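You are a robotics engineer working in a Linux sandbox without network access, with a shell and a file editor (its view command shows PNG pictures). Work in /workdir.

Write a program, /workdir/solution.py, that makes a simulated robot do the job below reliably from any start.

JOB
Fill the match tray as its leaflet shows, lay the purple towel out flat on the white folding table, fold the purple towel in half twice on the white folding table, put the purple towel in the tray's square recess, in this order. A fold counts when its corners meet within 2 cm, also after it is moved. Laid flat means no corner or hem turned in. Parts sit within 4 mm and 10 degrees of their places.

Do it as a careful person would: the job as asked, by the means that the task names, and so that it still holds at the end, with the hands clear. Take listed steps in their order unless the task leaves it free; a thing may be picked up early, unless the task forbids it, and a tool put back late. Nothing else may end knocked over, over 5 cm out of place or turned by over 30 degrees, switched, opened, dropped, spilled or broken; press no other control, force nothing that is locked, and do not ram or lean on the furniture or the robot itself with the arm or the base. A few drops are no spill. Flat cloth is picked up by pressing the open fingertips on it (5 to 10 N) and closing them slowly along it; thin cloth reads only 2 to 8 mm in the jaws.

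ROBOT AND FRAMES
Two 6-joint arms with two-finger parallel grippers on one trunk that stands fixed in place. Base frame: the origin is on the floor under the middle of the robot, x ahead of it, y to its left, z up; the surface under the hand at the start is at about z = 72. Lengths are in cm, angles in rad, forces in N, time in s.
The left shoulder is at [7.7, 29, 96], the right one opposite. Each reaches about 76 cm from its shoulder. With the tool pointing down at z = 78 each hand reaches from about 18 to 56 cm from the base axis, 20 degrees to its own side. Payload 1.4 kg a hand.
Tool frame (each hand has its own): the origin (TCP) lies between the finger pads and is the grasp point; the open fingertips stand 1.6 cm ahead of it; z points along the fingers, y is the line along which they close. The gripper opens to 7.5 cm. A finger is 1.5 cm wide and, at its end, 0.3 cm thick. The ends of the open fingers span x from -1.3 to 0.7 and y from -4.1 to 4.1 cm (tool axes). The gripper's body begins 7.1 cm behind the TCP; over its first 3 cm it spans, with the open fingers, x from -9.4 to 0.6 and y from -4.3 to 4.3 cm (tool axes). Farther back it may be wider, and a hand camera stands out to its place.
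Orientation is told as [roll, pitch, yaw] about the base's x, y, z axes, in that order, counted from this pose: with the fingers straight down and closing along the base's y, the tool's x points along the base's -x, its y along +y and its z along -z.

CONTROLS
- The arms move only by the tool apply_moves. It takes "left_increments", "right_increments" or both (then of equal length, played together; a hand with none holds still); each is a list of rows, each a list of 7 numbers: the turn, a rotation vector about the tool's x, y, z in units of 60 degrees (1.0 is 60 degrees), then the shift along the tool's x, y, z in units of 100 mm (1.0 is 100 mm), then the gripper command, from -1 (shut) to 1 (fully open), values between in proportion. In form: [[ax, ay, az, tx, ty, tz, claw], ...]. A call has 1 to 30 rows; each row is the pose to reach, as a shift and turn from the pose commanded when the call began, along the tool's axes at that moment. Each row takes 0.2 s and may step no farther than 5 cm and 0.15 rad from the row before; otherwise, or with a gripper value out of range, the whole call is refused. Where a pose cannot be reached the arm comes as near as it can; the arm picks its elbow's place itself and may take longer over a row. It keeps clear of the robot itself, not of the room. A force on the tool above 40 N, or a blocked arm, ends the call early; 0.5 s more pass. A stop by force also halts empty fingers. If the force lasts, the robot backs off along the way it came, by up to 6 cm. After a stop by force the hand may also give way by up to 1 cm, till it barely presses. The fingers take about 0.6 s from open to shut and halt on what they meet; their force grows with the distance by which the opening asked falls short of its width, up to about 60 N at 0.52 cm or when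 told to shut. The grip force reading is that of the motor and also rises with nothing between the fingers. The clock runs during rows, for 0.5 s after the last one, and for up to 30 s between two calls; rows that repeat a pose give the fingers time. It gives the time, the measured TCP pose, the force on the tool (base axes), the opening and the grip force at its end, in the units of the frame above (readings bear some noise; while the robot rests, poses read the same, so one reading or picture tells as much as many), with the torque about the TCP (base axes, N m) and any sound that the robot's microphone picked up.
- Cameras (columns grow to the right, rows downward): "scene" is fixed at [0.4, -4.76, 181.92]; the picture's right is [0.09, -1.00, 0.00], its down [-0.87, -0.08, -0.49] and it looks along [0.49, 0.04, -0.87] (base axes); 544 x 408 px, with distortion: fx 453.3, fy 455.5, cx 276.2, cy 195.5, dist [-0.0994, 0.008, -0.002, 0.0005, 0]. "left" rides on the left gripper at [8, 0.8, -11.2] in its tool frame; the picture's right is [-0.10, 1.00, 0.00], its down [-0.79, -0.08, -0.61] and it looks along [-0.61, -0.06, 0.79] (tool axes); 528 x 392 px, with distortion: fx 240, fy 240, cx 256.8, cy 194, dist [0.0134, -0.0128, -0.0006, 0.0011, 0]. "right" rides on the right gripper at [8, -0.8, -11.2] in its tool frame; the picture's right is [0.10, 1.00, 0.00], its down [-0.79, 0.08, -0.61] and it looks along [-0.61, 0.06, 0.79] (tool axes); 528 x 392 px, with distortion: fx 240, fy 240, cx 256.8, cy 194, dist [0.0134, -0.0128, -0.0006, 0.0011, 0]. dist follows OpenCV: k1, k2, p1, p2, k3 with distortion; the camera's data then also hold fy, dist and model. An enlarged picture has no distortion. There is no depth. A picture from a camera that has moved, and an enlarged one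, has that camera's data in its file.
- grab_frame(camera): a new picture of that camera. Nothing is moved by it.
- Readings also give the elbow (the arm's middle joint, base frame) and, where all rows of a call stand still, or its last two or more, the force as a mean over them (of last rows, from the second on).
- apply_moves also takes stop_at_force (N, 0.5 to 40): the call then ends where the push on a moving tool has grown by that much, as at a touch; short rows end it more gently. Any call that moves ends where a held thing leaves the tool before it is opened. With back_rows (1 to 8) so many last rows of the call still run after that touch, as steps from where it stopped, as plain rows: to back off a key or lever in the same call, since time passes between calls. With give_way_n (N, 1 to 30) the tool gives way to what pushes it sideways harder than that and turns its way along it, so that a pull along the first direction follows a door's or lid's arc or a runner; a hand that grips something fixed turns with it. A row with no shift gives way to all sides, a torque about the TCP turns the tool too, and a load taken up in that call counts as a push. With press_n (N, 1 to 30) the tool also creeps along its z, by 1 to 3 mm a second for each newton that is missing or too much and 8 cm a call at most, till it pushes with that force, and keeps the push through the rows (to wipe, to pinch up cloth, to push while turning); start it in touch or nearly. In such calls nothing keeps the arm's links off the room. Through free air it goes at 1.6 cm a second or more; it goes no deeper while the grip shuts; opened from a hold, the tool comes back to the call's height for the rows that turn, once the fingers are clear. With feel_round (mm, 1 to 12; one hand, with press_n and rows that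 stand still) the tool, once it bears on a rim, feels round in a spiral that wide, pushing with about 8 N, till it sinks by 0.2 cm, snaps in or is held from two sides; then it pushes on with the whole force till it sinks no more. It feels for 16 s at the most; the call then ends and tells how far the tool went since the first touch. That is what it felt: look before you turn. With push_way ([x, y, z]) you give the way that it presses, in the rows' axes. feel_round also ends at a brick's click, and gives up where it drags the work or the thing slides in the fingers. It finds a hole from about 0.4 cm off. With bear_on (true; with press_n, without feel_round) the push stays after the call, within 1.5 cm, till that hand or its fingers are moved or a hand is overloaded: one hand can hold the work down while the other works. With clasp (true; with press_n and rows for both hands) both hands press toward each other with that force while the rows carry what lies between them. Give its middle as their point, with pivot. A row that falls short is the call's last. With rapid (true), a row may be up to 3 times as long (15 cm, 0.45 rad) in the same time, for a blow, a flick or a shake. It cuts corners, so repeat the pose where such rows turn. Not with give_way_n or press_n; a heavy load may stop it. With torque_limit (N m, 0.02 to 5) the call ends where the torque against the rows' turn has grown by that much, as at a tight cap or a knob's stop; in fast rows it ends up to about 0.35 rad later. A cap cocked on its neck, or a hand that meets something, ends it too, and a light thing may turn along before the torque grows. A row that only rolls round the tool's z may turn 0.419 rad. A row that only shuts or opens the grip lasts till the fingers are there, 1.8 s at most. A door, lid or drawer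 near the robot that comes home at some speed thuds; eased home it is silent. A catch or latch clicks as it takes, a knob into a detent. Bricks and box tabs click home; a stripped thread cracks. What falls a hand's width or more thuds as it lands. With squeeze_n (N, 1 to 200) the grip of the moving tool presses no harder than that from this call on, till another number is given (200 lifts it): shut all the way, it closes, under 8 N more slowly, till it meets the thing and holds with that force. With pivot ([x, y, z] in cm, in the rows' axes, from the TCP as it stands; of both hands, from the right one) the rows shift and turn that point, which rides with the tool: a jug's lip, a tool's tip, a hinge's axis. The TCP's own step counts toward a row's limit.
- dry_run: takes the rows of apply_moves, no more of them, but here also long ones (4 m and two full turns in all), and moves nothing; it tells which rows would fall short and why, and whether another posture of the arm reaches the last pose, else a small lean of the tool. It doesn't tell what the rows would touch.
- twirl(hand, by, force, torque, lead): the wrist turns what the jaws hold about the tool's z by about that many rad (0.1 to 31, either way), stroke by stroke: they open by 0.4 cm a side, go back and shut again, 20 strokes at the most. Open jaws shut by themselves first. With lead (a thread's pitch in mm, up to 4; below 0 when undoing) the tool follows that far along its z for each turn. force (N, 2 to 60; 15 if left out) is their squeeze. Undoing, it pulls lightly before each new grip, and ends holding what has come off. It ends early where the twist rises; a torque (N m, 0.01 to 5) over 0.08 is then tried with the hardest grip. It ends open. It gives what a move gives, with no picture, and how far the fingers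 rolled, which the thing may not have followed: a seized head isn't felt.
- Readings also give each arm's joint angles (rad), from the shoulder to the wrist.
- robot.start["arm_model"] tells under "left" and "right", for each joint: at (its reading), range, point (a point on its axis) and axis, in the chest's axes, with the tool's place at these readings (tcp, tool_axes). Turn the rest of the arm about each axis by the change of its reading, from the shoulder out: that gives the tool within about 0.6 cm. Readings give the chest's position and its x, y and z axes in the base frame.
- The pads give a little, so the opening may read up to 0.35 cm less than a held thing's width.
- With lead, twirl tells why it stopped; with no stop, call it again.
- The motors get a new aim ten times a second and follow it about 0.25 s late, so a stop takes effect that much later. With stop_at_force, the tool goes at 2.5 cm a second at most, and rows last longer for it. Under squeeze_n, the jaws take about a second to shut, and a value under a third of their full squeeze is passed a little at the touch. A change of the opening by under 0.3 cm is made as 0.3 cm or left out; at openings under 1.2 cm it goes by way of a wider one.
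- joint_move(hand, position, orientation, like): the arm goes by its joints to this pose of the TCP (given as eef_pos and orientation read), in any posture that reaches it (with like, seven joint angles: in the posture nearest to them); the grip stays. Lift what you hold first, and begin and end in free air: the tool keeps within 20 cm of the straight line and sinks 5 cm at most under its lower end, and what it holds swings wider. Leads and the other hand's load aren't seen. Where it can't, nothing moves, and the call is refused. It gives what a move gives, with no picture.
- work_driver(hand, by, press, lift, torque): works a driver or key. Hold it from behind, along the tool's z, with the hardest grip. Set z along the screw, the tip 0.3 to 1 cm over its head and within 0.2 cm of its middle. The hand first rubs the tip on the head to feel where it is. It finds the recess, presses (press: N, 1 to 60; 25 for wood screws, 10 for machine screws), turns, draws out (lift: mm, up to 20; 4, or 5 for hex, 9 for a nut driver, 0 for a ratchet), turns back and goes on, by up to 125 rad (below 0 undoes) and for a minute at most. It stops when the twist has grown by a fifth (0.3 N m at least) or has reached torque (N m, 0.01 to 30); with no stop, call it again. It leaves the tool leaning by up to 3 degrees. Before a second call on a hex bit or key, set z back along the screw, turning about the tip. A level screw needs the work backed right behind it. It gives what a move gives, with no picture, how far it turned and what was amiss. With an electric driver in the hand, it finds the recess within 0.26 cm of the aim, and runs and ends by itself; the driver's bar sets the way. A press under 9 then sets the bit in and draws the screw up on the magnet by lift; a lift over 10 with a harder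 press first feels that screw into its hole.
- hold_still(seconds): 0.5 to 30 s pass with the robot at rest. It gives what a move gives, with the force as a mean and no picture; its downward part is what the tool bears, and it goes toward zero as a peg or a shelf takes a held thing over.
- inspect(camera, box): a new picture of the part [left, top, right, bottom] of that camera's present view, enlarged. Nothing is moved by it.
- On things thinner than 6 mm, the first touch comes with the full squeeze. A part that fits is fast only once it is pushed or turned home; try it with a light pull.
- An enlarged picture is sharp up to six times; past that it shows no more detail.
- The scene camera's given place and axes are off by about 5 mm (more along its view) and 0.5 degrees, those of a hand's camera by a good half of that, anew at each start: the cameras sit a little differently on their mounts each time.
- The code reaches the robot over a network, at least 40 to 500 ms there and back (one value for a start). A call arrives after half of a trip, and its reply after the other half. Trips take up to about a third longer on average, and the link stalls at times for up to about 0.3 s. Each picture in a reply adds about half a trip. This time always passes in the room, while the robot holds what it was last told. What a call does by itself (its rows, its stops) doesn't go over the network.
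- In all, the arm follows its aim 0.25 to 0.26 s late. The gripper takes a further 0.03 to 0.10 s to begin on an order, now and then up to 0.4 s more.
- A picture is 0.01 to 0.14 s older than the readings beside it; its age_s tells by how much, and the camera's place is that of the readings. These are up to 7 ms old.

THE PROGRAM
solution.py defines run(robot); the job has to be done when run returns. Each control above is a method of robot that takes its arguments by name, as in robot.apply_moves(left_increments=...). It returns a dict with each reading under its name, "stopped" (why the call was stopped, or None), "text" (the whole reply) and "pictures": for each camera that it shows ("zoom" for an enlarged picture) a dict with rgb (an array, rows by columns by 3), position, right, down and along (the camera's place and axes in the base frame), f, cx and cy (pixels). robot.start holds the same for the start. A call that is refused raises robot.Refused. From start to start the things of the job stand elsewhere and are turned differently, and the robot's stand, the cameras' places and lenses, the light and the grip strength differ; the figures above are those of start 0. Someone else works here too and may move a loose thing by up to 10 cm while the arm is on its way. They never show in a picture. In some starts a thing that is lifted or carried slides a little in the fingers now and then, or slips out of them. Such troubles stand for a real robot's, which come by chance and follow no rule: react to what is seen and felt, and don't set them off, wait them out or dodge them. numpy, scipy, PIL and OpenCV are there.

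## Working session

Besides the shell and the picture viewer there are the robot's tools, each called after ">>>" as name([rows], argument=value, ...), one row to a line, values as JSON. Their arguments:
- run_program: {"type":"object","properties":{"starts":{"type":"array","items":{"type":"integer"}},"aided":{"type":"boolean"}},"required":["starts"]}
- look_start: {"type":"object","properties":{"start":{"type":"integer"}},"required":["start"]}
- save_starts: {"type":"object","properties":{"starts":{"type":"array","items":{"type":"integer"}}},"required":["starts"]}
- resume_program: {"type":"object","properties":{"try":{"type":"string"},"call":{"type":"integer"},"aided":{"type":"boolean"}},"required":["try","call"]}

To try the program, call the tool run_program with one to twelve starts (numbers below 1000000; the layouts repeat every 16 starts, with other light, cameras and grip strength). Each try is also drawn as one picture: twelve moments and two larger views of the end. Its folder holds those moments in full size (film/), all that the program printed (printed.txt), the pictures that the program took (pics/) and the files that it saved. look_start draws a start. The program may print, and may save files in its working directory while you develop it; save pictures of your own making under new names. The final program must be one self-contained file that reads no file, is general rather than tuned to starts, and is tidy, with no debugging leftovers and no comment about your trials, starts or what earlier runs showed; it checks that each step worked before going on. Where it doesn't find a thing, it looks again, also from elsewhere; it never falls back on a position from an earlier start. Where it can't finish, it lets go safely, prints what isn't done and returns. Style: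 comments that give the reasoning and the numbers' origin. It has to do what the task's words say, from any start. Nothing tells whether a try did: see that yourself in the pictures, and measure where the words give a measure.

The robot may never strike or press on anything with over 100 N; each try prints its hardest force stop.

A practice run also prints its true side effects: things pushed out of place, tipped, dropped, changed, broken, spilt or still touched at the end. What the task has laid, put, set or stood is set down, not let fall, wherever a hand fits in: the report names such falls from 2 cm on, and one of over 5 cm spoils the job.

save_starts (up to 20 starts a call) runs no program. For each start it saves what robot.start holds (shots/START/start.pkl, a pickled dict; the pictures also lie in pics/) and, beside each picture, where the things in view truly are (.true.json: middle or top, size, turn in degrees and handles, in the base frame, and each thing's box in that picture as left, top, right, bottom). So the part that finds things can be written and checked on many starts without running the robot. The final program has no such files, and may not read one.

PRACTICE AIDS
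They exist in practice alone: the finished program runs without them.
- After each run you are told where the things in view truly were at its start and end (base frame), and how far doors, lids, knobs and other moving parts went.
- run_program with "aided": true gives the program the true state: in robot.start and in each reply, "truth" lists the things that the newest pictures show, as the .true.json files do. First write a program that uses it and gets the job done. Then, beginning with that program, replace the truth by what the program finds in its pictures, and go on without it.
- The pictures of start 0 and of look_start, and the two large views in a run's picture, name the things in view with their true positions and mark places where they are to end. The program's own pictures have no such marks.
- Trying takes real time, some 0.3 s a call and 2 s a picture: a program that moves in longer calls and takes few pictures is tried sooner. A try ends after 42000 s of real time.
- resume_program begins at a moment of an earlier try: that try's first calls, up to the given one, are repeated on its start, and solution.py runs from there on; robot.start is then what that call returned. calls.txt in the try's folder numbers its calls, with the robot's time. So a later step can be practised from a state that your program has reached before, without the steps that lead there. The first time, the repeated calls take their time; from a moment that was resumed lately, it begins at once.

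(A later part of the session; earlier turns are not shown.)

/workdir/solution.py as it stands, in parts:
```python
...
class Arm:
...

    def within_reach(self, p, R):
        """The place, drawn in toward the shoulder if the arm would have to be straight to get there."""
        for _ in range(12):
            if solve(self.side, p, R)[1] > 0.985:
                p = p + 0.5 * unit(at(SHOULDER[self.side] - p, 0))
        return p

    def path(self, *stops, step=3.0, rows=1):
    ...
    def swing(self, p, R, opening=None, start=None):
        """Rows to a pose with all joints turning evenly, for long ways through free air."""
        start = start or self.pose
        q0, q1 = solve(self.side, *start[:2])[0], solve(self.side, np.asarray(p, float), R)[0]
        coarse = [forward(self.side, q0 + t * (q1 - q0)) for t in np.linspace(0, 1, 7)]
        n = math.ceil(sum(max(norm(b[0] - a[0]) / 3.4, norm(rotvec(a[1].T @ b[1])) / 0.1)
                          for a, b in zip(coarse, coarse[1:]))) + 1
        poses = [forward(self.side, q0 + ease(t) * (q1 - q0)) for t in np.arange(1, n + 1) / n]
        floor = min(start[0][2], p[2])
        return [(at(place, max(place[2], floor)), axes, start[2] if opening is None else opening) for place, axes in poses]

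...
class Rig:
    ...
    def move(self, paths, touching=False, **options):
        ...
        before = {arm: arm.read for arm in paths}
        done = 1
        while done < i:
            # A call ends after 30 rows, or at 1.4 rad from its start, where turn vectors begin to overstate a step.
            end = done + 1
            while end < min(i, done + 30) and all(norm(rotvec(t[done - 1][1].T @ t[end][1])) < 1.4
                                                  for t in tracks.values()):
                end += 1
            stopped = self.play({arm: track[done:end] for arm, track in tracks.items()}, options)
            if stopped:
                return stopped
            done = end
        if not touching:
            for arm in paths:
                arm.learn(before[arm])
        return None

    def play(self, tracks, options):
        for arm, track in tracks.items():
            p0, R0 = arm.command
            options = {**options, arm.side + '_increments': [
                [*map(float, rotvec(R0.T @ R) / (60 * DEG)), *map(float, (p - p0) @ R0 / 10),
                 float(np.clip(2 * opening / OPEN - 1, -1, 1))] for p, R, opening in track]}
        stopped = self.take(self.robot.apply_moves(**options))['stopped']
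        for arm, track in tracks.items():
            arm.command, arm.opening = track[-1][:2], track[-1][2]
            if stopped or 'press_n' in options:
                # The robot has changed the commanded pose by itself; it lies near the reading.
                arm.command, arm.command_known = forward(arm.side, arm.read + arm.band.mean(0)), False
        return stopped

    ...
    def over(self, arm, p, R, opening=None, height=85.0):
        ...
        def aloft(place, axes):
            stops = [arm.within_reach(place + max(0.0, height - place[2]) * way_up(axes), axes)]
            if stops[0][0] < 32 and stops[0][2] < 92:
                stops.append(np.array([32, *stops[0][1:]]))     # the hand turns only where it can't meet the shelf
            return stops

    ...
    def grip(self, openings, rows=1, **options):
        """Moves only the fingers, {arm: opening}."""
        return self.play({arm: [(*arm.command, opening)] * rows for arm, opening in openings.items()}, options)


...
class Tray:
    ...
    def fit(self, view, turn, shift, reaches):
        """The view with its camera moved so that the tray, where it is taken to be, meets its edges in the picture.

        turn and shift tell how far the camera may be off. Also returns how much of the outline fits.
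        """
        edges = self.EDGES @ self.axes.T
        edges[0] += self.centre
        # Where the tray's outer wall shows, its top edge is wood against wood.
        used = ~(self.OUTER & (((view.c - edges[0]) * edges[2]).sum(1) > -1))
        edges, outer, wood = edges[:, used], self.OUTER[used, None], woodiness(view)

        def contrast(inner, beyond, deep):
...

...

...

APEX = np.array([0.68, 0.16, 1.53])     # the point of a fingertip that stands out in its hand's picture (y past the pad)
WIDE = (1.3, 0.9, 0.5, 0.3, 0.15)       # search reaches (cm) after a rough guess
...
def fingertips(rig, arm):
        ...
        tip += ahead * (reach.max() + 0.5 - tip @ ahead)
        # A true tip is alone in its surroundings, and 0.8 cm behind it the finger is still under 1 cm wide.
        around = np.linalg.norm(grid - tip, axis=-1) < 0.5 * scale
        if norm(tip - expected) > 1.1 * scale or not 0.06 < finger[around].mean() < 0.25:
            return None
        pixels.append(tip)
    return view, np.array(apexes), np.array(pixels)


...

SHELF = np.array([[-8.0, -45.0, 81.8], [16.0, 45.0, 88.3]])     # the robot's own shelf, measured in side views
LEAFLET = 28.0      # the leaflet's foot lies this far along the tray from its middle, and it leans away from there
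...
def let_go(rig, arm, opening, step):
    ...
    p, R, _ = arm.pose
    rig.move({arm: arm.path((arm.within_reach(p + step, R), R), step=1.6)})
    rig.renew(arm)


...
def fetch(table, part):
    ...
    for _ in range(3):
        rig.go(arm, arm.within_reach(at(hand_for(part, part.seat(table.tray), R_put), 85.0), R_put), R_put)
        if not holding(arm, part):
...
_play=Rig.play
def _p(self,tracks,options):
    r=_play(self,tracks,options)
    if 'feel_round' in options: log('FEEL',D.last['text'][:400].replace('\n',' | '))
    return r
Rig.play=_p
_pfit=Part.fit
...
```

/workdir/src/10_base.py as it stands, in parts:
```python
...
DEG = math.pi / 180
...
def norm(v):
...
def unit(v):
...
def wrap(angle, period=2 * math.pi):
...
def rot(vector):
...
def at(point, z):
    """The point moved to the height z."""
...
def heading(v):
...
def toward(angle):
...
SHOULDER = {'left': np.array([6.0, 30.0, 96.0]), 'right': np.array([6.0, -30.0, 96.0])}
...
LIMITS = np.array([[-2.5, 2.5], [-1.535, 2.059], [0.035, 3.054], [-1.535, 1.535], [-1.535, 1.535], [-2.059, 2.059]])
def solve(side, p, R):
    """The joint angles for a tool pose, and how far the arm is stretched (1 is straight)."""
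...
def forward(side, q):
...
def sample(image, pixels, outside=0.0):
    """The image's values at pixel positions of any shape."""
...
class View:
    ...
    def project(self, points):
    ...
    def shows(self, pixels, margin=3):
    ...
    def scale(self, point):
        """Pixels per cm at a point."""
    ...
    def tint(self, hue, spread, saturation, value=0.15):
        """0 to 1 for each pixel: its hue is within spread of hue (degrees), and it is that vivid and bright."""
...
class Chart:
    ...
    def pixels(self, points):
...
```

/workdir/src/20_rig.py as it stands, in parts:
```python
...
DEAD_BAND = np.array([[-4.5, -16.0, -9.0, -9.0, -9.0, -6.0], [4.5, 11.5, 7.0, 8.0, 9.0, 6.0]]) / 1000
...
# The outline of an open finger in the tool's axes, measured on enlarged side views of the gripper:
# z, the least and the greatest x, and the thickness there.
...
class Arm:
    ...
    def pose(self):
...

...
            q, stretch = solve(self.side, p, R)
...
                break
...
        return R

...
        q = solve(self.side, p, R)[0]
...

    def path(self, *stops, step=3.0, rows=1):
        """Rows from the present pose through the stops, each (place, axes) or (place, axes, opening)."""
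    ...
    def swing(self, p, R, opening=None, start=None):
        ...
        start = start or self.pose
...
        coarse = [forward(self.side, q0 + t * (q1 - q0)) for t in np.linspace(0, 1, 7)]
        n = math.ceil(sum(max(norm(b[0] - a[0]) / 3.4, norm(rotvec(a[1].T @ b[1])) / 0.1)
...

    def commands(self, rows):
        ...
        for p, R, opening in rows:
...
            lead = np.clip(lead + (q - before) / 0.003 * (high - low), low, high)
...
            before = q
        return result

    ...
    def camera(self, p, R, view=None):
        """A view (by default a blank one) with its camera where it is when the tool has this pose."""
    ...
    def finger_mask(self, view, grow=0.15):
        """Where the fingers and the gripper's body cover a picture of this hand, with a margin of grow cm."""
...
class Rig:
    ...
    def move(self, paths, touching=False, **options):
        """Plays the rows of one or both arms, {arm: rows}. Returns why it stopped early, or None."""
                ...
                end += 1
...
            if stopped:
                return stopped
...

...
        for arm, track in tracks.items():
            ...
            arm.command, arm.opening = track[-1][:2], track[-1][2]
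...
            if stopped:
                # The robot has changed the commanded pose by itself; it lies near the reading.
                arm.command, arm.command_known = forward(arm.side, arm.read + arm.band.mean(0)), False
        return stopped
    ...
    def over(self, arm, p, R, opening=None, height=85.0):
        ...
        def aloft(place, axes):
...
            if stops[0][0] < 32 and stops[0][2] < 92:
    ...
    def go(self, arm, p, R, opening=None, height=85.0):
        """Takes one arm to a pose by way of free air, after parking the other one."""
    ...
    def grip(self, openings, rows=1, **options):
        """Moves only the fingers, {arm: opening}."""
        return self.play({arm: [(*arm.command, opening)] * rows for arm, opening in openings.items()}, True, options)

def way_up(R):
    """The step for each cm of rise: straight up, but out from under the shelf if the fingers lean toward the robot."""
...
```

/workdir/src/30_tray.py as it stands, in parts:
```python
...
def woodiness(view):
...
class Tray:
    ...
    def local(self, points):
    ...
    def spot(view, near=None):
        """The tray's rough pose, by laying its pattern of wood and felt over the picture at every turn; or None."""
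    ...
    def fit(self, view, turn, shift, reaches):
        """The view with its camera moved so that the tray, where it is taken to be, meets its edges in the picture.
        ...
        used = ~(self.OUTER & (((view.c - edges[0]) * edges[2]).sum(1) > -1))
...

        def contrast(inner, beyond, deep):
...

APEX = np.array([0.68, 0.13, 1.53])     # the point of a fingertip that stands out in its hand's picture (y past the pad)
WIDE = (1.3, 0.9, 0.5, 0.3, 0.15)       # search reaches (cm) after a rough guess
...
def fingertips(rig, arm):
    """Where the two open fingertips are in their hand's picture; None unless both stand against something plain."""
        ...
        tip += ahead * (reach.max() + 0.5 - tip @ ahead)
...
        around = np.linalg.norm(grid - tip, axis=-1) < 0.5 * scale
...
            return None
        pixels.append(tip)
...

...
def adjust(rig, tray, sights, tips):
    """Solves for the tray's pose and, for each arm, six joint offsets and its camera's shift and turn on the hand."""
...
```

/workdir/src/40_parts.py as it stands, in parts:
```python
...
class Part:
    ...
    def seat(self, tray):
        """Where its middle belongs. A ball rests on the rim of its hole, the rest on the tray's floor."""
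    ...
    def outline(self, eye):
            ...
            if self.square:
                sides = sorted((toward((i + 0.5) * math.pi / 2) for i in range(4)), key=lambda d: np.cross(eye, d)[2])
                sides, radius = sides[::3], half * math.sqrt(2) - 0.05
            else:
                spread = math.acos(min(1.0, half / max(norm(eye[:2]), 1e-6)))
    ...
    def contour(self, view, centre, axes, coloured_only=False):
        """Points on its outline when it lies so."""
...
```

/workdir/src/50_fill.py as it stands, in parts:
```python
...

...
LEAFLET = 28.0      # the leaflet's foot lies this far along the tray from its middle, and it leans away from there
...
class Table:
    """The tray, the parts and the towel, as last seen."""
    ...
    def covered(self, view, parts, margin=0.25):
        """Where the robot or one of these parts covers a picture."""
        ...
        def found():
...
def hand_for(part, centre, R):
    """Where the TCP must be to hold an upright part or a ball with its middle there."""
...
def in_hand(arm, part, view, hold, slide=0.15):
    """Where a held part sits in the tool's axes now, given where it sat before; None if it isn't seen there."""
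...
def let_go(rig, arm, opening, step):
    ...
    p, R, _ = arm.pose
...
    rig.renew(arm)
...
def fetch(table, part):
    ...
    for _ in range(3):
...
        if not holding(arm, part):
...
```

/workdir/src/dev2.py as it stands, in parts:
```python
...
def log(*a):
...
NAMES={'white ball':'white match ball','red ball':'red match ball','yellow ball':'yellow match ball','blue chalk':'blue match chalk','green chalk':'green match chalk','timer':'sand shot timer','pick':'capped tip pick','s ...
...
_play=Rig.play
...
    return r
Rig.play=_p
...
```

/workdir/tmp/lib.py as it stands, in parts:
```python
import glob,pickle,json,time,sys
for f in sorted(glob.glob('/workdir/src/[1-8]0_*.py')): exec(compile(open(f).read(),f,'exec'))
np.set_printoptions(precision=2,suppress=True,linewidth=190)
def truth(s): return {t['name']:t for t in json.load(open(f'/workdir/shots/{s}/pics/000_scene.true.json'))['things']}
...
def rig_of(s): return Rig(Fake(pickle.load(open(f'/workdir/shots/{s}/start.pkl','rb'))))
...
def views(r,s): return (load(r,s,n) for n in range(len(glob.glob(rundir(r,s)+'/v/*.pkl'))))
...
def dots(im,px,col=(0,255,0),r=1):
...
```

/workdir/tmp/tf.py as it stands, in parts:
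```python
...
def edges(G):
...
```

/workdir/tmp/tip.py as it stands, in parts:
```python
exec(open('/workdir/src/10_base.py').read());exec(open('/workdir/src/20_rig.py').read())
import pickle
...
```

View /workdir/tmp/a.png

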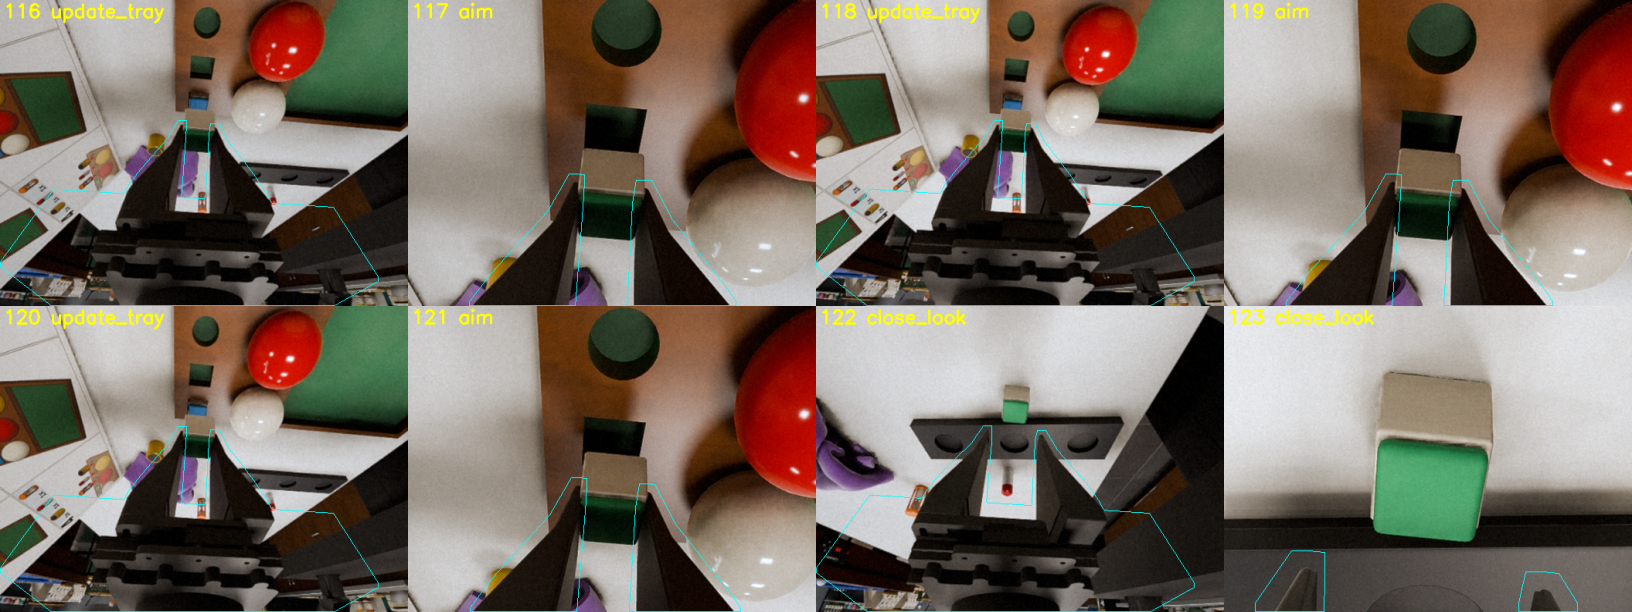

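```bash
cd /workdir; python3 - <<'E'
import re
def sub(path,old,new,count=1):
    s=open(path).read()
    assert old in s,(path,old[:60])
    open(path,'w').write(s.replace(old,new) if count==0 else s.replace(old,new,count))
R='src/20_rig.py'
sub(R,'''# The outline of an open finger''','''STIFFNESS = np.array([60.0, 61.0, 60.0, 19.0, 19.0, 19.0])     # N m per rad of lead, from pressing on the table
# The outline of an open finger''')
sub(R,'''    def within_reach(self, p, R):
        """The place, drawn in toward the shoulder if the arm would have to be straight to get there."""
        for _ in range(12):
            if solve(self.side, p, R)[1] > 0.985:
                p = p + 0.5 * unit(at(SHOULDER[self.side] - p, 0))
        return p
''','''    def eased(self, p, R):
        """The axes R, with the fingers leaning outward as much more as the wrist's range and the arm's length need."""
        for _ in range(25):
            q, stretch = solve(self.side, p, R)
            excess = max((q[3] - self.offset[3] - LIMITS[3, 1] + 0.03) / 3, (stretch - 0.993) * 2)
            if excess < 3e-4:
                break
            R = rot(min(excess, 0.1) * toward(q[0] - math.pi / 2)) @ R
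        return R

    def pushing(self, p, R, force):
        """The pose to ask for so that the tool, stopped at (p, R), pushes with this force. The joints are springs."""
        q = solve(self.side, p, R)[0]
        levers = np.array([forward(self.side, q + 1e-4 * joint)[0] - forward(self.side, q)[0] for joint in np.eye(6)]) / 1e-2
        return forward(self.side, q + levers @ force / STIFFNESS)
''')
sub(R,'''        q0, q1 = solve(self.side, *start[:2])[0], solve(self.side, np.asarray(p, float), R)[0]
''','''        q0, q1 = (solve(self.side, place, self.eased(place, axes))[0] for place, axes in (start[:2], (p, R)))
''')
sub(R,'''            q = solve(self.side, p, R)[0]
            lead = np.clip(lead + (q - before) / 0.003 * (high - low), low, high)
            result.append((*forward(self.side, q - self.offset + lead), opening))
''','''            q = solve(self.side, p, self.eased(p, R))[0]
            lead = np.clip(lead + (q - before) / 0.003 * (high - low), low, high)
            result.append((*forward(self.side, np.clip(q - self.offset + lead, *(0.995 * LIMITS.T))), opening))
''')
sub(R,'''            stopped = self.play({arm: track[done:end] for arm, track in tracks.items()}, options)
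''','''            stopped = self.play({arm: track[done:end] for arm, track in tracks.items()}, touching, options)
''')
sub(R,'''    def play(self, tracks, options):''','''    def play(self, tracks, touching, options):''')
sub(R,'''            if stopped or 'press_n' in options:
                # The robot has changed the commanded pose by itself; it lies near the reading.
''','''            if not touching and abs(solve(arm.side, *arm.command)[0] - arm.read).max() > 0.08:
                stopped = stopped or 'fell short'
        for arm in tracks:
            if stopped:
                # The robot has changed the commanded pose by itself; it lies near the reading.
''')
sub(R,'''for arm, opening in openings.items()}, options)''','''for arm, opening in openings.items()}, True, options)''')
sub(R,'''            stops = [arm.within_reach(place + max(0.0, height - place[2]) * way_up(axes), axes)]''','''            stops = [place + max(0.0, height - place[2]) * way_up(axes)]''')
T='src/30_tray.py'
sub(T,'''APEX = np.array([0.68, 0.16, 1.53]) ''','''APEX = np.array([0.68, 0.13, 1.53]) ''')
sub(T,'''        # A true tip is alone in its surroundings, and 0.8 cm behind it the finger is still under 1 cm wide.
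        around = np.linalg.norm(grid - tip, axis=-1) < 0.5 * scale
        if norm(tip - expected) > 1.1 * scale or not 0.06 < finger[around].mean() < 0.25:
            return None
        pixels.append(tip)
    return view, np.array(apexes), np.array(pixels)''','''        # A true tip is a wedge of about 100 degrees with nothing else dark around it.
        around = np.linalg.norm(grid - tip, axis=-1) < 0.5 * scale
        if norm(tip - expected) > 1.1 * scale or not 0.23 < finger[around].mean() < 0.34:
            return None
        pixels.append(tip)
    # A shift of the camera moves both tips alike.
    apart = np.diff(pixels - view.project(apexes), axis=0)[0] / view.scale(apexes[0])
    return (view, np.array(apexes), np.array(pixels)) if abs(apart[0]) < 0.55 and abs(apart[1]) < 0.2 else None''')
sub(T,'''        edges, outer, wood = edges[:, used], self.OUTER[used, None], woodiness(view)
''','''        edges, outer, wood = edges[:, used], self.OUTER[used, None], view.tint(22, 18, 0.2, 0.1)    # glare pales it
''')
F='src/50_fill.py'
sub(F,'''SHELF = np.array([[-8.0, -45.0, 81.8], [16.0, 45.0, 88.3]])     # the robot's own shelf, measured in side views''',
'''# The robot's own shelf, measured in side views, and the 1.5 cm that the robot keeps from it.
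SHELF = np.array([[-9.5, -46.5, 80.3], [17.5, 46.5, 89.8]])''')
sub(F,'''rig.move({arm: arm.path((arm.within_reach(p + step, R), R), step=1.6)})''','''rig.move({arm: arm.path((p + step, R), step=1.6)})''')
sub(F,'''rig.go(arm, arm.within_reach(at(hand_for(part, part.seat(table.tray), R_put), 85.0), R_put), R_put)''','''rig.go(arm, at(hand_for(part, part.seat(table.tray), R_put), 85.0), R_put)''')
D='src/dev2.py'
sub(D,'''def _p(self,tracks,options):
    r=_play(self,tracks,options)
    if 'feel_round' in options: log('FEEL',D.last['text'][:400].replace('\\n',' | '))
''','''def _p(self,tracks,touching,options):
    r=_play(self,tracks,touching,options)
    if r: log('PLAY STOP',r,[(a.side,a.pose[0],t[-1][0]) for a,t in tracks.items()])
''')
E
cat > tmp/t9.py <<'E'
# offline: in-hand + tray fit on the aim views of run 8, with the camera recalibrated by fingertips
exec(open('/workdir/tmp/lib.py').read())
class R0: pass
def tips_of(v):
    a=v.arms[v.cam];arm=rig.arms[v.cam];arm.gap=a['gap']
    r=R0();r.look=lambda *k:v
    return fingertips(r,arm)
for s in 9,:
    rig=rig_of(s);V=list(views(8,s));tips={}
    for v in V:
        if v.tag=='fingertips' and not tips.get(rig.arms[v.cam]): tips[rig.arms[v.cam]]=tips_of(v)
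    T=V[0].truth['wooden match tray'];tray=Tray(*T['centre'][:2],(T['yaw']+90)*DEG);sights=[]
    for v in V:
        if v.tag=='calibrate' and v.cam!='scene':
            rough=Tray.spot(v,tray);f,q=rough.fit(v,.08,2.,WIDE)
            if q>.5: sights.append((rig.arms[v.cam],v.arms[v.cam]['read'],rough.local(f.c),rough.axes.T@f.R))
    tray=adjust(rig,tray,sights,tips);print(tray.centre,[(a.offset/DEG,a.eye) for a in rig.arms.values()])
    table=Table(rig,tray)
    for p in table.parts[:3]: p.seated=True;p.centre,p.axes=p.seat(tray),tray.axes
    for v in V:
        if v.tag=='aim' and v.n>54 and (v.n%3==0 or v.n>110):
            arm=rig.arms[v.cam];arm.read=v.arms[v.cam]['read'];arm.gap=v.arms[v.cam]['gap'];p,R,_=arm.pose
            v=arm.camera(p,R,v);v.hidden=arm.finger_mask(v)
            part=table.parts[3 if v.n<113 else 4];t=v.truth[NAMES[part.name]];c=np.array(t['centre']);T=v.truth['wooden match tray']
            toff=c-part.seat(Tray(*T['centre'][:2],(T['yaw']+90)*DEG))
            guess=part.seat(tray)+toff;hold=(guess-p)@R*[1,0,1]+np.random.randn(3)*[.15,0,.15],R.T@rot([0,0,t['yaw']*DEG])
            h=in_hand(arm,part,v,hold)
            if h is None: print(v.n,'no hold');h=hold
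            part.centre,part.axes=p+R@h[0],R@h[1]
            w=copy.copy(v);w.hidden=table.covered(v,table.parts[:3]+[part],.35)
            fitted,q=tray.fit(w,.006,.4,(.6,.35,.2,.12))
            turn=v.R@fitted.R.T;seat=v.c+turn@(part.seat(tray)-fitted.c)
            print(v.n,'hold',h[0],'q %.2f'%q,'err',part.centre-seat-toff,'kin err',seat-part.seat(tray))
E
python3 tmp/t9.py
```

```text
[ 39.97 -30.29   0.  ] [(array([ 0.04, -0.22,  0.61, -1.23,  0.37, -4.54]), array([  7.97,   0.84, -11.01])), (array([-0.3 , -0.27, -0.18, -0.69,  0.17, -3.64]), array([  8.14,  -0.78, -11.39]))]
57 hold [-0.02  0.    2.37] q 0.59 err [ 0.16 -0.02 -0.31] kin err [-0.05  0.18  0.16]
60 hold [-0.02  0.    2.36] q 0.57 err [ 0.13 -0.01 -0.27] kin err [0.03 0.25 0.25]
63 hold [-0.02  0.11  2.35] q 0.62 err [ 0.15  0.07 -0.27] kin err [-0.    0.27  0.17]
66 hold [-0.02 -0.    2.35] q 0.50 err [ 0.16 -0.03 -0.22] kin err [-0.03  0.21  0.18]
69 hold [-0.02  0.11  2.35] q 0.68 err [ 0.12  0.12 -0.23] kin err [0.02 0.27 0.18]
75 hold [0.02 0.11 2.41] q 0.60 err [ 0.1   0.15 -0.32] kin err [-0.01  0.01  0.16]
78 hold [ 0.04 -0.    2.37] q 0.50 err [ 0.05  0.02 -0.25] kin err [0.01 0.02 0.19]
81 hold [ 0.02 -0.    2.41] q 0.62 err [ 0.08  0.02 -0.23] kin err [0.02 0.23 0.14]
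84 hold [0.27 0.04 2.08] q 0.64 err [-0.14  0.09 -0.02] kin err [0.06 0.27 0.2 ]
87 hold [0.03 0.11 2.39] q 0.72 err [ 0.06  0.1  -0.25] kin err [0.03 0.26 0.18]
90 hold [0.23 0.05 2.13] q 0.52 err [-0.12  0.08 -0.01] kin err [0.08 0.27 0.23]
96 hold [0.01 0.1  2.3 ] q 0.51 err [ 0.17  0.07 -0.22] kin err [-0.05  0.2   0.11]
99 hold [-0.    0.11  2.33] q 0.57 err [ 0.17  0.07 -0.27] kin err [0.03 0.2  0.18]
102 hold [-0.    0.11  2.31] q 0.53 err [ 0.13  0.09 -0.3 ] kin err [-0.    0.25  0.12]
105 hold [0.  0.1 2.3] q 0.52 err [ 0.15  0.1  -0.26] kin err [0.09 0.19 0.27]
108 hold [-0.01  0.11  2.32] q 0.72 err [ 0.13  0.13 -0.29] kin err [0.09 0.29 0.24]
111 hold [-0.01  0.1   2.32] q 0.50 err [ 0.16  0.17 -0.28] kin err [0.09 0.22 0.21]
117 no hold
117 hold [-0.02  0.    2.15] q 0.43 err [-0.03  0.22 -0.31] kin err [0.14 0.01 0.01]
119 hold [-0.02  0.1   1.95] q 0.46 err [-0.07  0.12 -0.12] kin err [0.12 0.18 0.03]
121 hold [0.07 0.08 1.77] q 0.46 err [-0.05  0.02  0.01] kin err [0.09 0.19 0.07]
125 hold [0.02 0.09 2.13] q 0.41 err [-0.04  0.18 -0.11] kin err [0.14 0.04 0.01]
127 hold [0.02 0.09 2.13] q 0.43 err [-0.11  0.2  -0.19] kin err [0.11 0.02 0.01]
129 no hold
129 hold [0.33 0.   1.68] q 0.41 err [-0.03 -0.25  0.19] kin err [ 0.13  0.07 -0.01]
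133 hold [0.15 0.09 2.25] q 0.47 err [-0.04  0.18 -0.17] kin err [0.16 0.04 0.08]
135 hold [0.12 0.1  2.3 ] q 0.47 err [-0.09  0.23 -0.2 ] kin err [ 0.12  0.08 -0.  ]
137 hold [0.12 0.09 2.3 ] q 0.45 err [-0.07  0.18 -0.15] kin err [0.15 0.09 0.12]
138 hold [0.41 0.03 1.91] q 0.39 err [-0.05 -0.18  0.26] kin err [ 0.15  0.25 -0.02]
142 hold [0.16 0.1  2.35] q 0.47 err [-0.04  0.22 -0.23] kin err [0.12 0.07 0.04]
144 hold [0.15 0.1  2.36] q 0.45 err [-0.11  0.23 -0.16] kin err [0.13 0.06 0.04]
146 hold [0.19 0.07 2.3 ] q 0.45 err [-0.06  0.13 -0.2 ] kin err [0.12 0.07 0.01]
150 hold [0.51 0.   1.76] q 0.46 err [ 0.04 -0.22  0.11] kin err [0.11 0.1  0.02]
151 hold [0.49 0.02 1.77] q 0.45 err [ 0.01 -0.25  0.22] kin err [ 0.13  0.27 -0.1 ]
152 hold [ 1.05 -0.03  2.46] q 0.36 err [ 0.05 -0.62 -0.59] kin err [ 0.11  0.29 -0.05]
154 no hold
154 hold [0.36 0.   1.69] q 0.48 err [-0.02 -0.09  0.27] kin err [0.12 0.01 0.04]
156 hold [0.18 0.1  2.2 ] q 0.45 err [-0.07  0.14 -0.18] kin err [0.13 0.03 0.  ]
160 hold [0.41 0.1  2.26] q 0.46 err [-0.04  0.23 -0.2 ] kin err [0.1  0.02 0.02]
162 hold [0.41 0.1  2.26] q 0.44 err [-0.11  0.2  -0.18] kin err [0.13 0.03 0.06]
164 hold [0.51 0.07 2.03] q 0.44 err [-0.03  0.08  0.05] kin err [0.14 0.02 0.01]
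```

```bash
cd /workdir; python3 - <<'E'
s=open('tmp/t9.py').read()
s=s.replace("(v.n%3==0 or v.n>110)","v.n in (57,84,117,133)").replace("    table=Table","    ims=[];table=Table")
s+='''            im=cv2.resize(np.clip(v.rgb[:,:,::-1]**.6*230,0,255).astype('u1'),None,fx=2,fy=2,interpolation=cv2.INTER_CUBIC)
            dots(im,v.project(part.contour(v,part.centre,part.axes))*2+.5,(0,0,255),2)
            e=Tray.EDGES@tray.axes.T;dots(im,fitted.project(e[0]+tray.centre)*2+.5,(0,255,255),2)
            ims.append(im[:600,130:946])
cv2.imwrite('tmp/a.png',np.vstack([np.hstack(ims[:2]),np.hstack(ims[2:])]))
'''
open('tmp/q.py','w').write(s)
E
python3 tmp/q.py
```

```text
[ 39.97 -30.29   0.  ] [(array([ 0.04, -0.22,  0.61, -1.23,  0.37, -4.54]), array([  7.97,   0.84, -11.01])), (array([-0.3 , -0.27, -0.18, -0.69,  0.17, -3.64]), array([  8.14,  -0.78, -11.39]))]
57 hold [-0.01  0.11  2.35] q 0.59 err [ 0.16  0.09 -0.29] kin err [-0.05  0.18  0.16]
84 hold [0.03 0.11 2.4 ] q 0.66 err [ 0.15  0.16 -0.3 ] kin err [0.06 0.28 0.2 ]
117 hold [0.01 0.09 1.88] q 0.44 err [-0.12  0.13 -0.06] kin err [0.14 0.01 0.01]
133 hold [0.14 0.09 2.26] q 0.47 err [-0.05  0.19 -0.19] kin err [0.16 0.04 0.08]
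```

View /workdir/tmp/a.png

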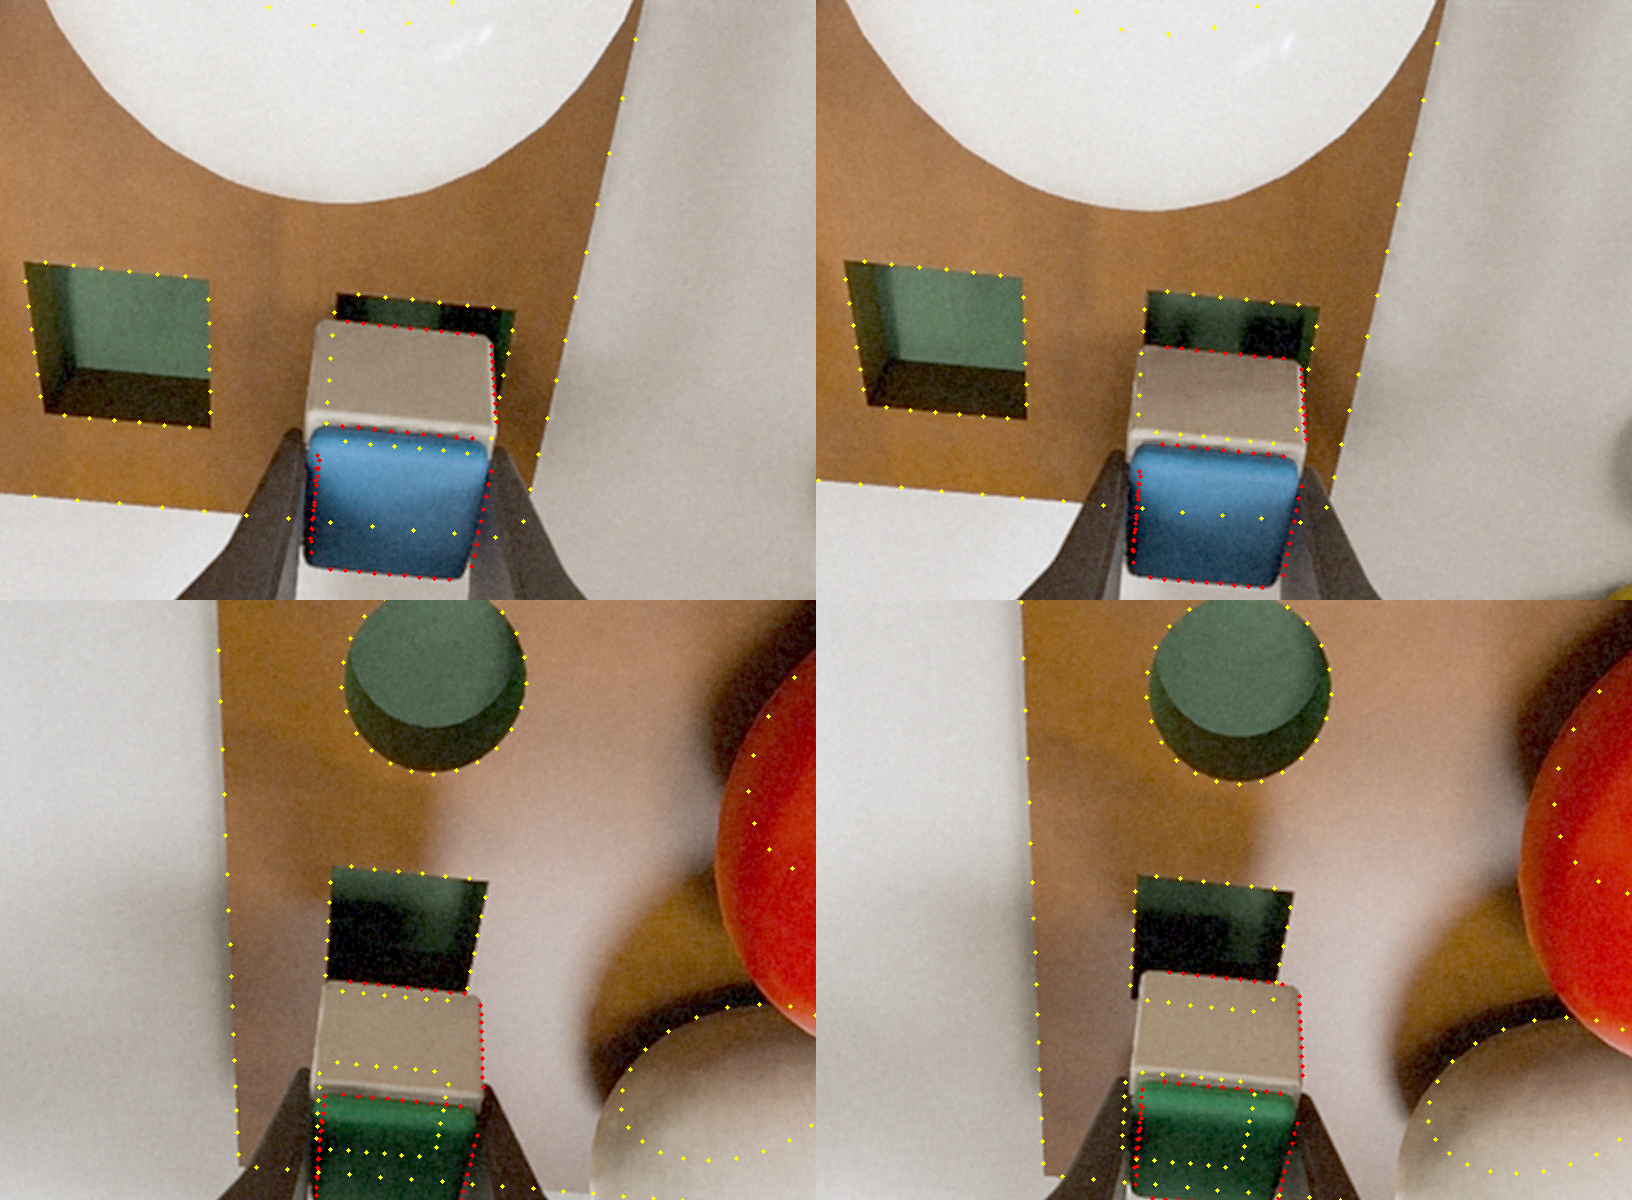

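```bash
cd /workdir; cat > tmp/ed.py <<'E'
def sub(path,old,new,count=1):
    path='/workdir/src/'+path;s=open(path).read()
    assert old in s,(path,old[:60])
    open(path,'w').write(s.replace(old,new) if count==0 else s.replace(old,new,count))
def between(path,a,b,new):
    path='/workdir/src/'+path;s=open(path).read();i=s.index(a);j=s.index(b,i) if b else len(s)
    open(path,'w').write(s[:i]+new+s[j:])
B,R,T,P,F,C,M,DV='10_base.py','20_rig.py','30_tray.py','40_parts.py','50_fill.py','60_cloth.py','90_main.py','dev2.py'
E
python3 - <<'E'
exec(open('/workdir/tmp/ed.py').read())
sub(P,'''                sides = sorted((toward((i + 0.5) * math.pi / 2) for i in range(4)), key=lambda d: np.cross(eye, d)[2])
                sides, radius = sides[::3], half * math.sqrt(2) - 0.05
''','''                radius = half * math.sqrt(2) - 0.05
                sides = sorted((toward((i + 0.5) * math.pi / 2) for i in range(4)),
                               key=lambda side: wrap(heading(eye - radius * side) - heading(eye)))[::3]
''')
sub(T,"view.tint(22, 18, 0.2, 0.1)    # glare pales it","view.tint(18, 26, 0.13, 0.1)    # glare pales it")
E
sed -i 's/table.parts\[:3\]+\[part\]/table.parts[:3+(v.n>113)]+[part]/; s/for p in table.parts\[:3\]: p.seated/for p in table.parts[:4]: p.seated/' tmp/t9.py; python3 tmp/t9.py
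```

```text
[ 39.96 -30.29   0.  ] [(array([ 0.04, -0.22,  0.62, -1.24,  0.36, -4.53]), array([  7.97,   0.84, -11.01])), (array([-0.3 , -0.27, -0.17, -0.7 ,  0.17, -3.63]), array([  8.14,  -0.78, -11.39]))]
57 hold [-0.02 -0.04  2.36] q 0.57 err [ 0.16 -0.07 -0.3 ] kin err [-0.05  0.19  0.16]
60 hold [-0.02 -0.05  2.37] q 0.57 err [ 0.14 -0.05 -0.27] kin err [0.03 0.25 0.25]
63 hold [-0.01 -0.04  2.34] q 0.63 err [ 0.13 -0.08 -0.26] kin err [-0.    0.27  0.17]
66 hold [-0.   -0.04  2.33] q 0.51 err [ 0.15 -0.07 -0.2 ] kin err [-0.03  0.21  0.18]
69 hold [ 0.46 -0.02  1.72] q 0.66 err [-0.45  0.    0.32] kin err [0.02 0.28 0.18]
75 hold [0.28 0.03 2.06] q 0.53 err [-0.2   0.07 -0.01] kin err [-0.02  0.01  0.16]
78 hold [ 0.03 -0.05  2.39] q 0.50 err [ 0.07 -0.03 -0.26] kin err [0.01 0.03 0.19]
81 hold [ 0.03 -0.04  2.39] q 0.62 err [ 0.06 -0.02 -0.21] kin err [0.01 0.23 0.13]
84 hold [ 0.5  -0.01  1.77] q 0.63 err [-0.42  0.04  0.24] kin err [0.06 0.28 0.2 ]
87 hold [ 0.03 -0.05  2.38] q 0.72 err [ 0.05 -0.06 -0.25] kin err [0.03 0.27 0.19]
90 hold [ 0.51 -0.02  1.77] q 0.52 err [-0.46  0.    0.3 ] kin err [0.08 0.27 0.23]
96 hold [ 0.   -0.04  2.31] q 0.52 err [ 0.18 -0.08 -0.23] kin err [-0.06  0.21  0.11]
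99 hold [-0.01 -0.05  2.34] q 0.57 err [ 0.17 -0.09 -0.28] kin err [0.03 0.2  0.18]
102 hold [ 0.   -0.04  2.3 ] q 0.55 err [ 0.12 -0.06 -0.29] kin err [-0.    0.25  0.12]
105 hold [ 0.02 -0.04  2.27] q 0.53 err [ 0.13 -0.05 -0.23] kin err [0.09 0.19 0.27]
108 hold [ 0.3  -0.01  1.92] q 0.72 err [-0.23  0.01  0.07] kin err [0.08 0.3  0.24]
111 hold [-0.01 -0.05  2.31] q 0.50 err [ 0.15  0.02 -0.27] kin err [0.08 0.22 0.22]
117 hold [0.17 0.04 1.56] q 0.46 err [-0.07 -0.11  0.2 ] kin err [0.14 0.01 0.02]
119 hold [ 0.39 -0.01  1.26] q 0.47 err [ 0.04 -0.44  0.43] kin err [0.11 0.18 0.04]
121 hold [ 0.04 -0.05  1.82] q 0.46 err [ 0.08  0.06 -0.04] kin err [0.09 0.18 0.08]
125 hold [ 0.02 -0.06  2.13] q 0.45 err [ 0.11  0.19 -0.12] kin err [0.14 0.04 0.03]
127 hold [ 0.48 -0.02  1.54] q 0.43 err [-0.   -0.39  0.24] kin err [0.11 0.02 0.02]
129 hold [ 0.49 -0.02  1.52] q 0.43 err [-0.01 -0.45  0.31] kin err [ 0.13  0.07 -0.01]
133 hold [ 0.58 -0.02  1.66] q 0.44 err [ 0.05 -0.4   0.29] kin err [0.16 0.05 0.07]
135 hold [ 0.61 -0.03  1.65] q 0.43 err [ 0.03 -0.41  0.33] kin err [ 0.13  0.09 -0.01]
137 hold [ 0.59 -0.02  1.67] q 0.44 err [ 0.04 -0.44  0.34] kin err [0.15 0.09 0.13]
138 hold [ 0.62 -0.02  1.63] q 0.39 err [-0.01 -0.45  0.51] kin err [ 0.16  0.26 -0.05]
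142 hold [ 0.65 -0.03  1.68] q 0.43 err [ 0.07 -0.42  0.3 ] kin err [0.12 0.07 0.04]
144 hold [ 0.16 -0.06  2.34] q 0.43 err [ 0.05  0.22 -0.15] kin err [0.13 0.06 0.04]
146 hold [ 0.16 -0.06  2.34] q 0.43 err [ 0.07  0.16 -0.23] kin err [0.12 0.07 0.02]
150 hold [0.27 0.06 2.08] q 0.45 err [-0.02  0.09 -0.13] kin err [0.12 0.1  0.02]
151 hold [ 0.67 -0.02  1.52] q 0.41 err [ 0.04 -0.48  0.44] kin err [ 0.13  0.27 -0.12]
152 hold [ 0.65 -0.02  1.51] q 0.39 err [ 0.03 -0.46  0.47] kin err [ 0.12  0.3  -0.1 ]
154 hold [ 0.67 -0.02  1.51] q 0.45 err [-0.01 -0.43  0.39] kin err [0.12 0.01 0.03]
156 hold [ 0.18 -0.06  2.2 ] q 0.44 err [ 0.09  0.14 -0.19] kin err [0.13 0.03 0.01]
160 hold [ 0.9  -0.03  1.59] q 0.41 err [ 0.08 -0.43  0.33] kin err [0.1  0.03 0.02]
162 hold [ 0.4  -0.05  2.29] q 0.43 err [ 0.05  0.22 -0.21] kin err [0.13 0.03 0.07]
164 hold [ 0.8  -0.02  1.4 ] q 0.39 err [ 0.05 -0.37  0.58] kin err [0.14 0.02 0.01]
```

```bash
cd /workdir; python3 - <<'E'
s=open('tmp/t9.py').read()
s=s.replace("(v.n%3==0 or v.n>110)","v.n in (57,117)").replace("    table=Table","""    _se=search_edges
    def search_edges(*a):
        global LAST
        r=_se(*a);LAST=(r,a);return r
    ims=[];table=Table""")
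s+='''            im=cv2.resize(np.clip(v.rgb[:,:,::-1]**.6*230,0,255).astype('u1'),None,fx=1.5,fy=1.5,interpolation=cv2.INTER_CUBIC)
            (found,px,nm),a=LAST;pr=a[0].project(a[1][0])
            cv2.drawContours(im,[(c*1.5).astype('i4') for c in cv2.findContours(w.hidden,cv2.RETR_LIST,cv2.CHAIN_APPROX_SIMPLE)[0]],-1,(255,255,0),1)
            dots(im,pr[~found]*1.5,(0,0,255),3);dots(im,px[found]*1.5,(0,255,0),3);ims.append(im)
            print(found.sum(),(v.shows(pr)&(sample(w.hidden,pr)==0)).sum(),len(pr))
cv2.imwrite('tmp/a.png',np.hstack(ims))
'''
open('tmp/q.py','w').write(s)
E
python3 tmp/q.py
```

```text
[ 39.96 -30.29   0.  ] [(array([ 0.04, -0.22,  0.62, -1.24,  0.36, -4.53]), array([  7.97,   0.84, -11.01])), (array([-0.3 , -0.27, -0.17, -0.7 ,  0.17, -3.63]), array([  8.14,  -0.78, -11.39]))]
57 hold [-0.   -0.04  2.34] q 0.56 err [ 0.15 -0.06 -0.29] kin err [-0.05  0.19  0.16]
51 51 458
117 hold [ 0.08 -0.06  1.75] q 0.47 err [0.03 0.03 0.03] kin err [0.14 0.   0.02]
49 49 458
```

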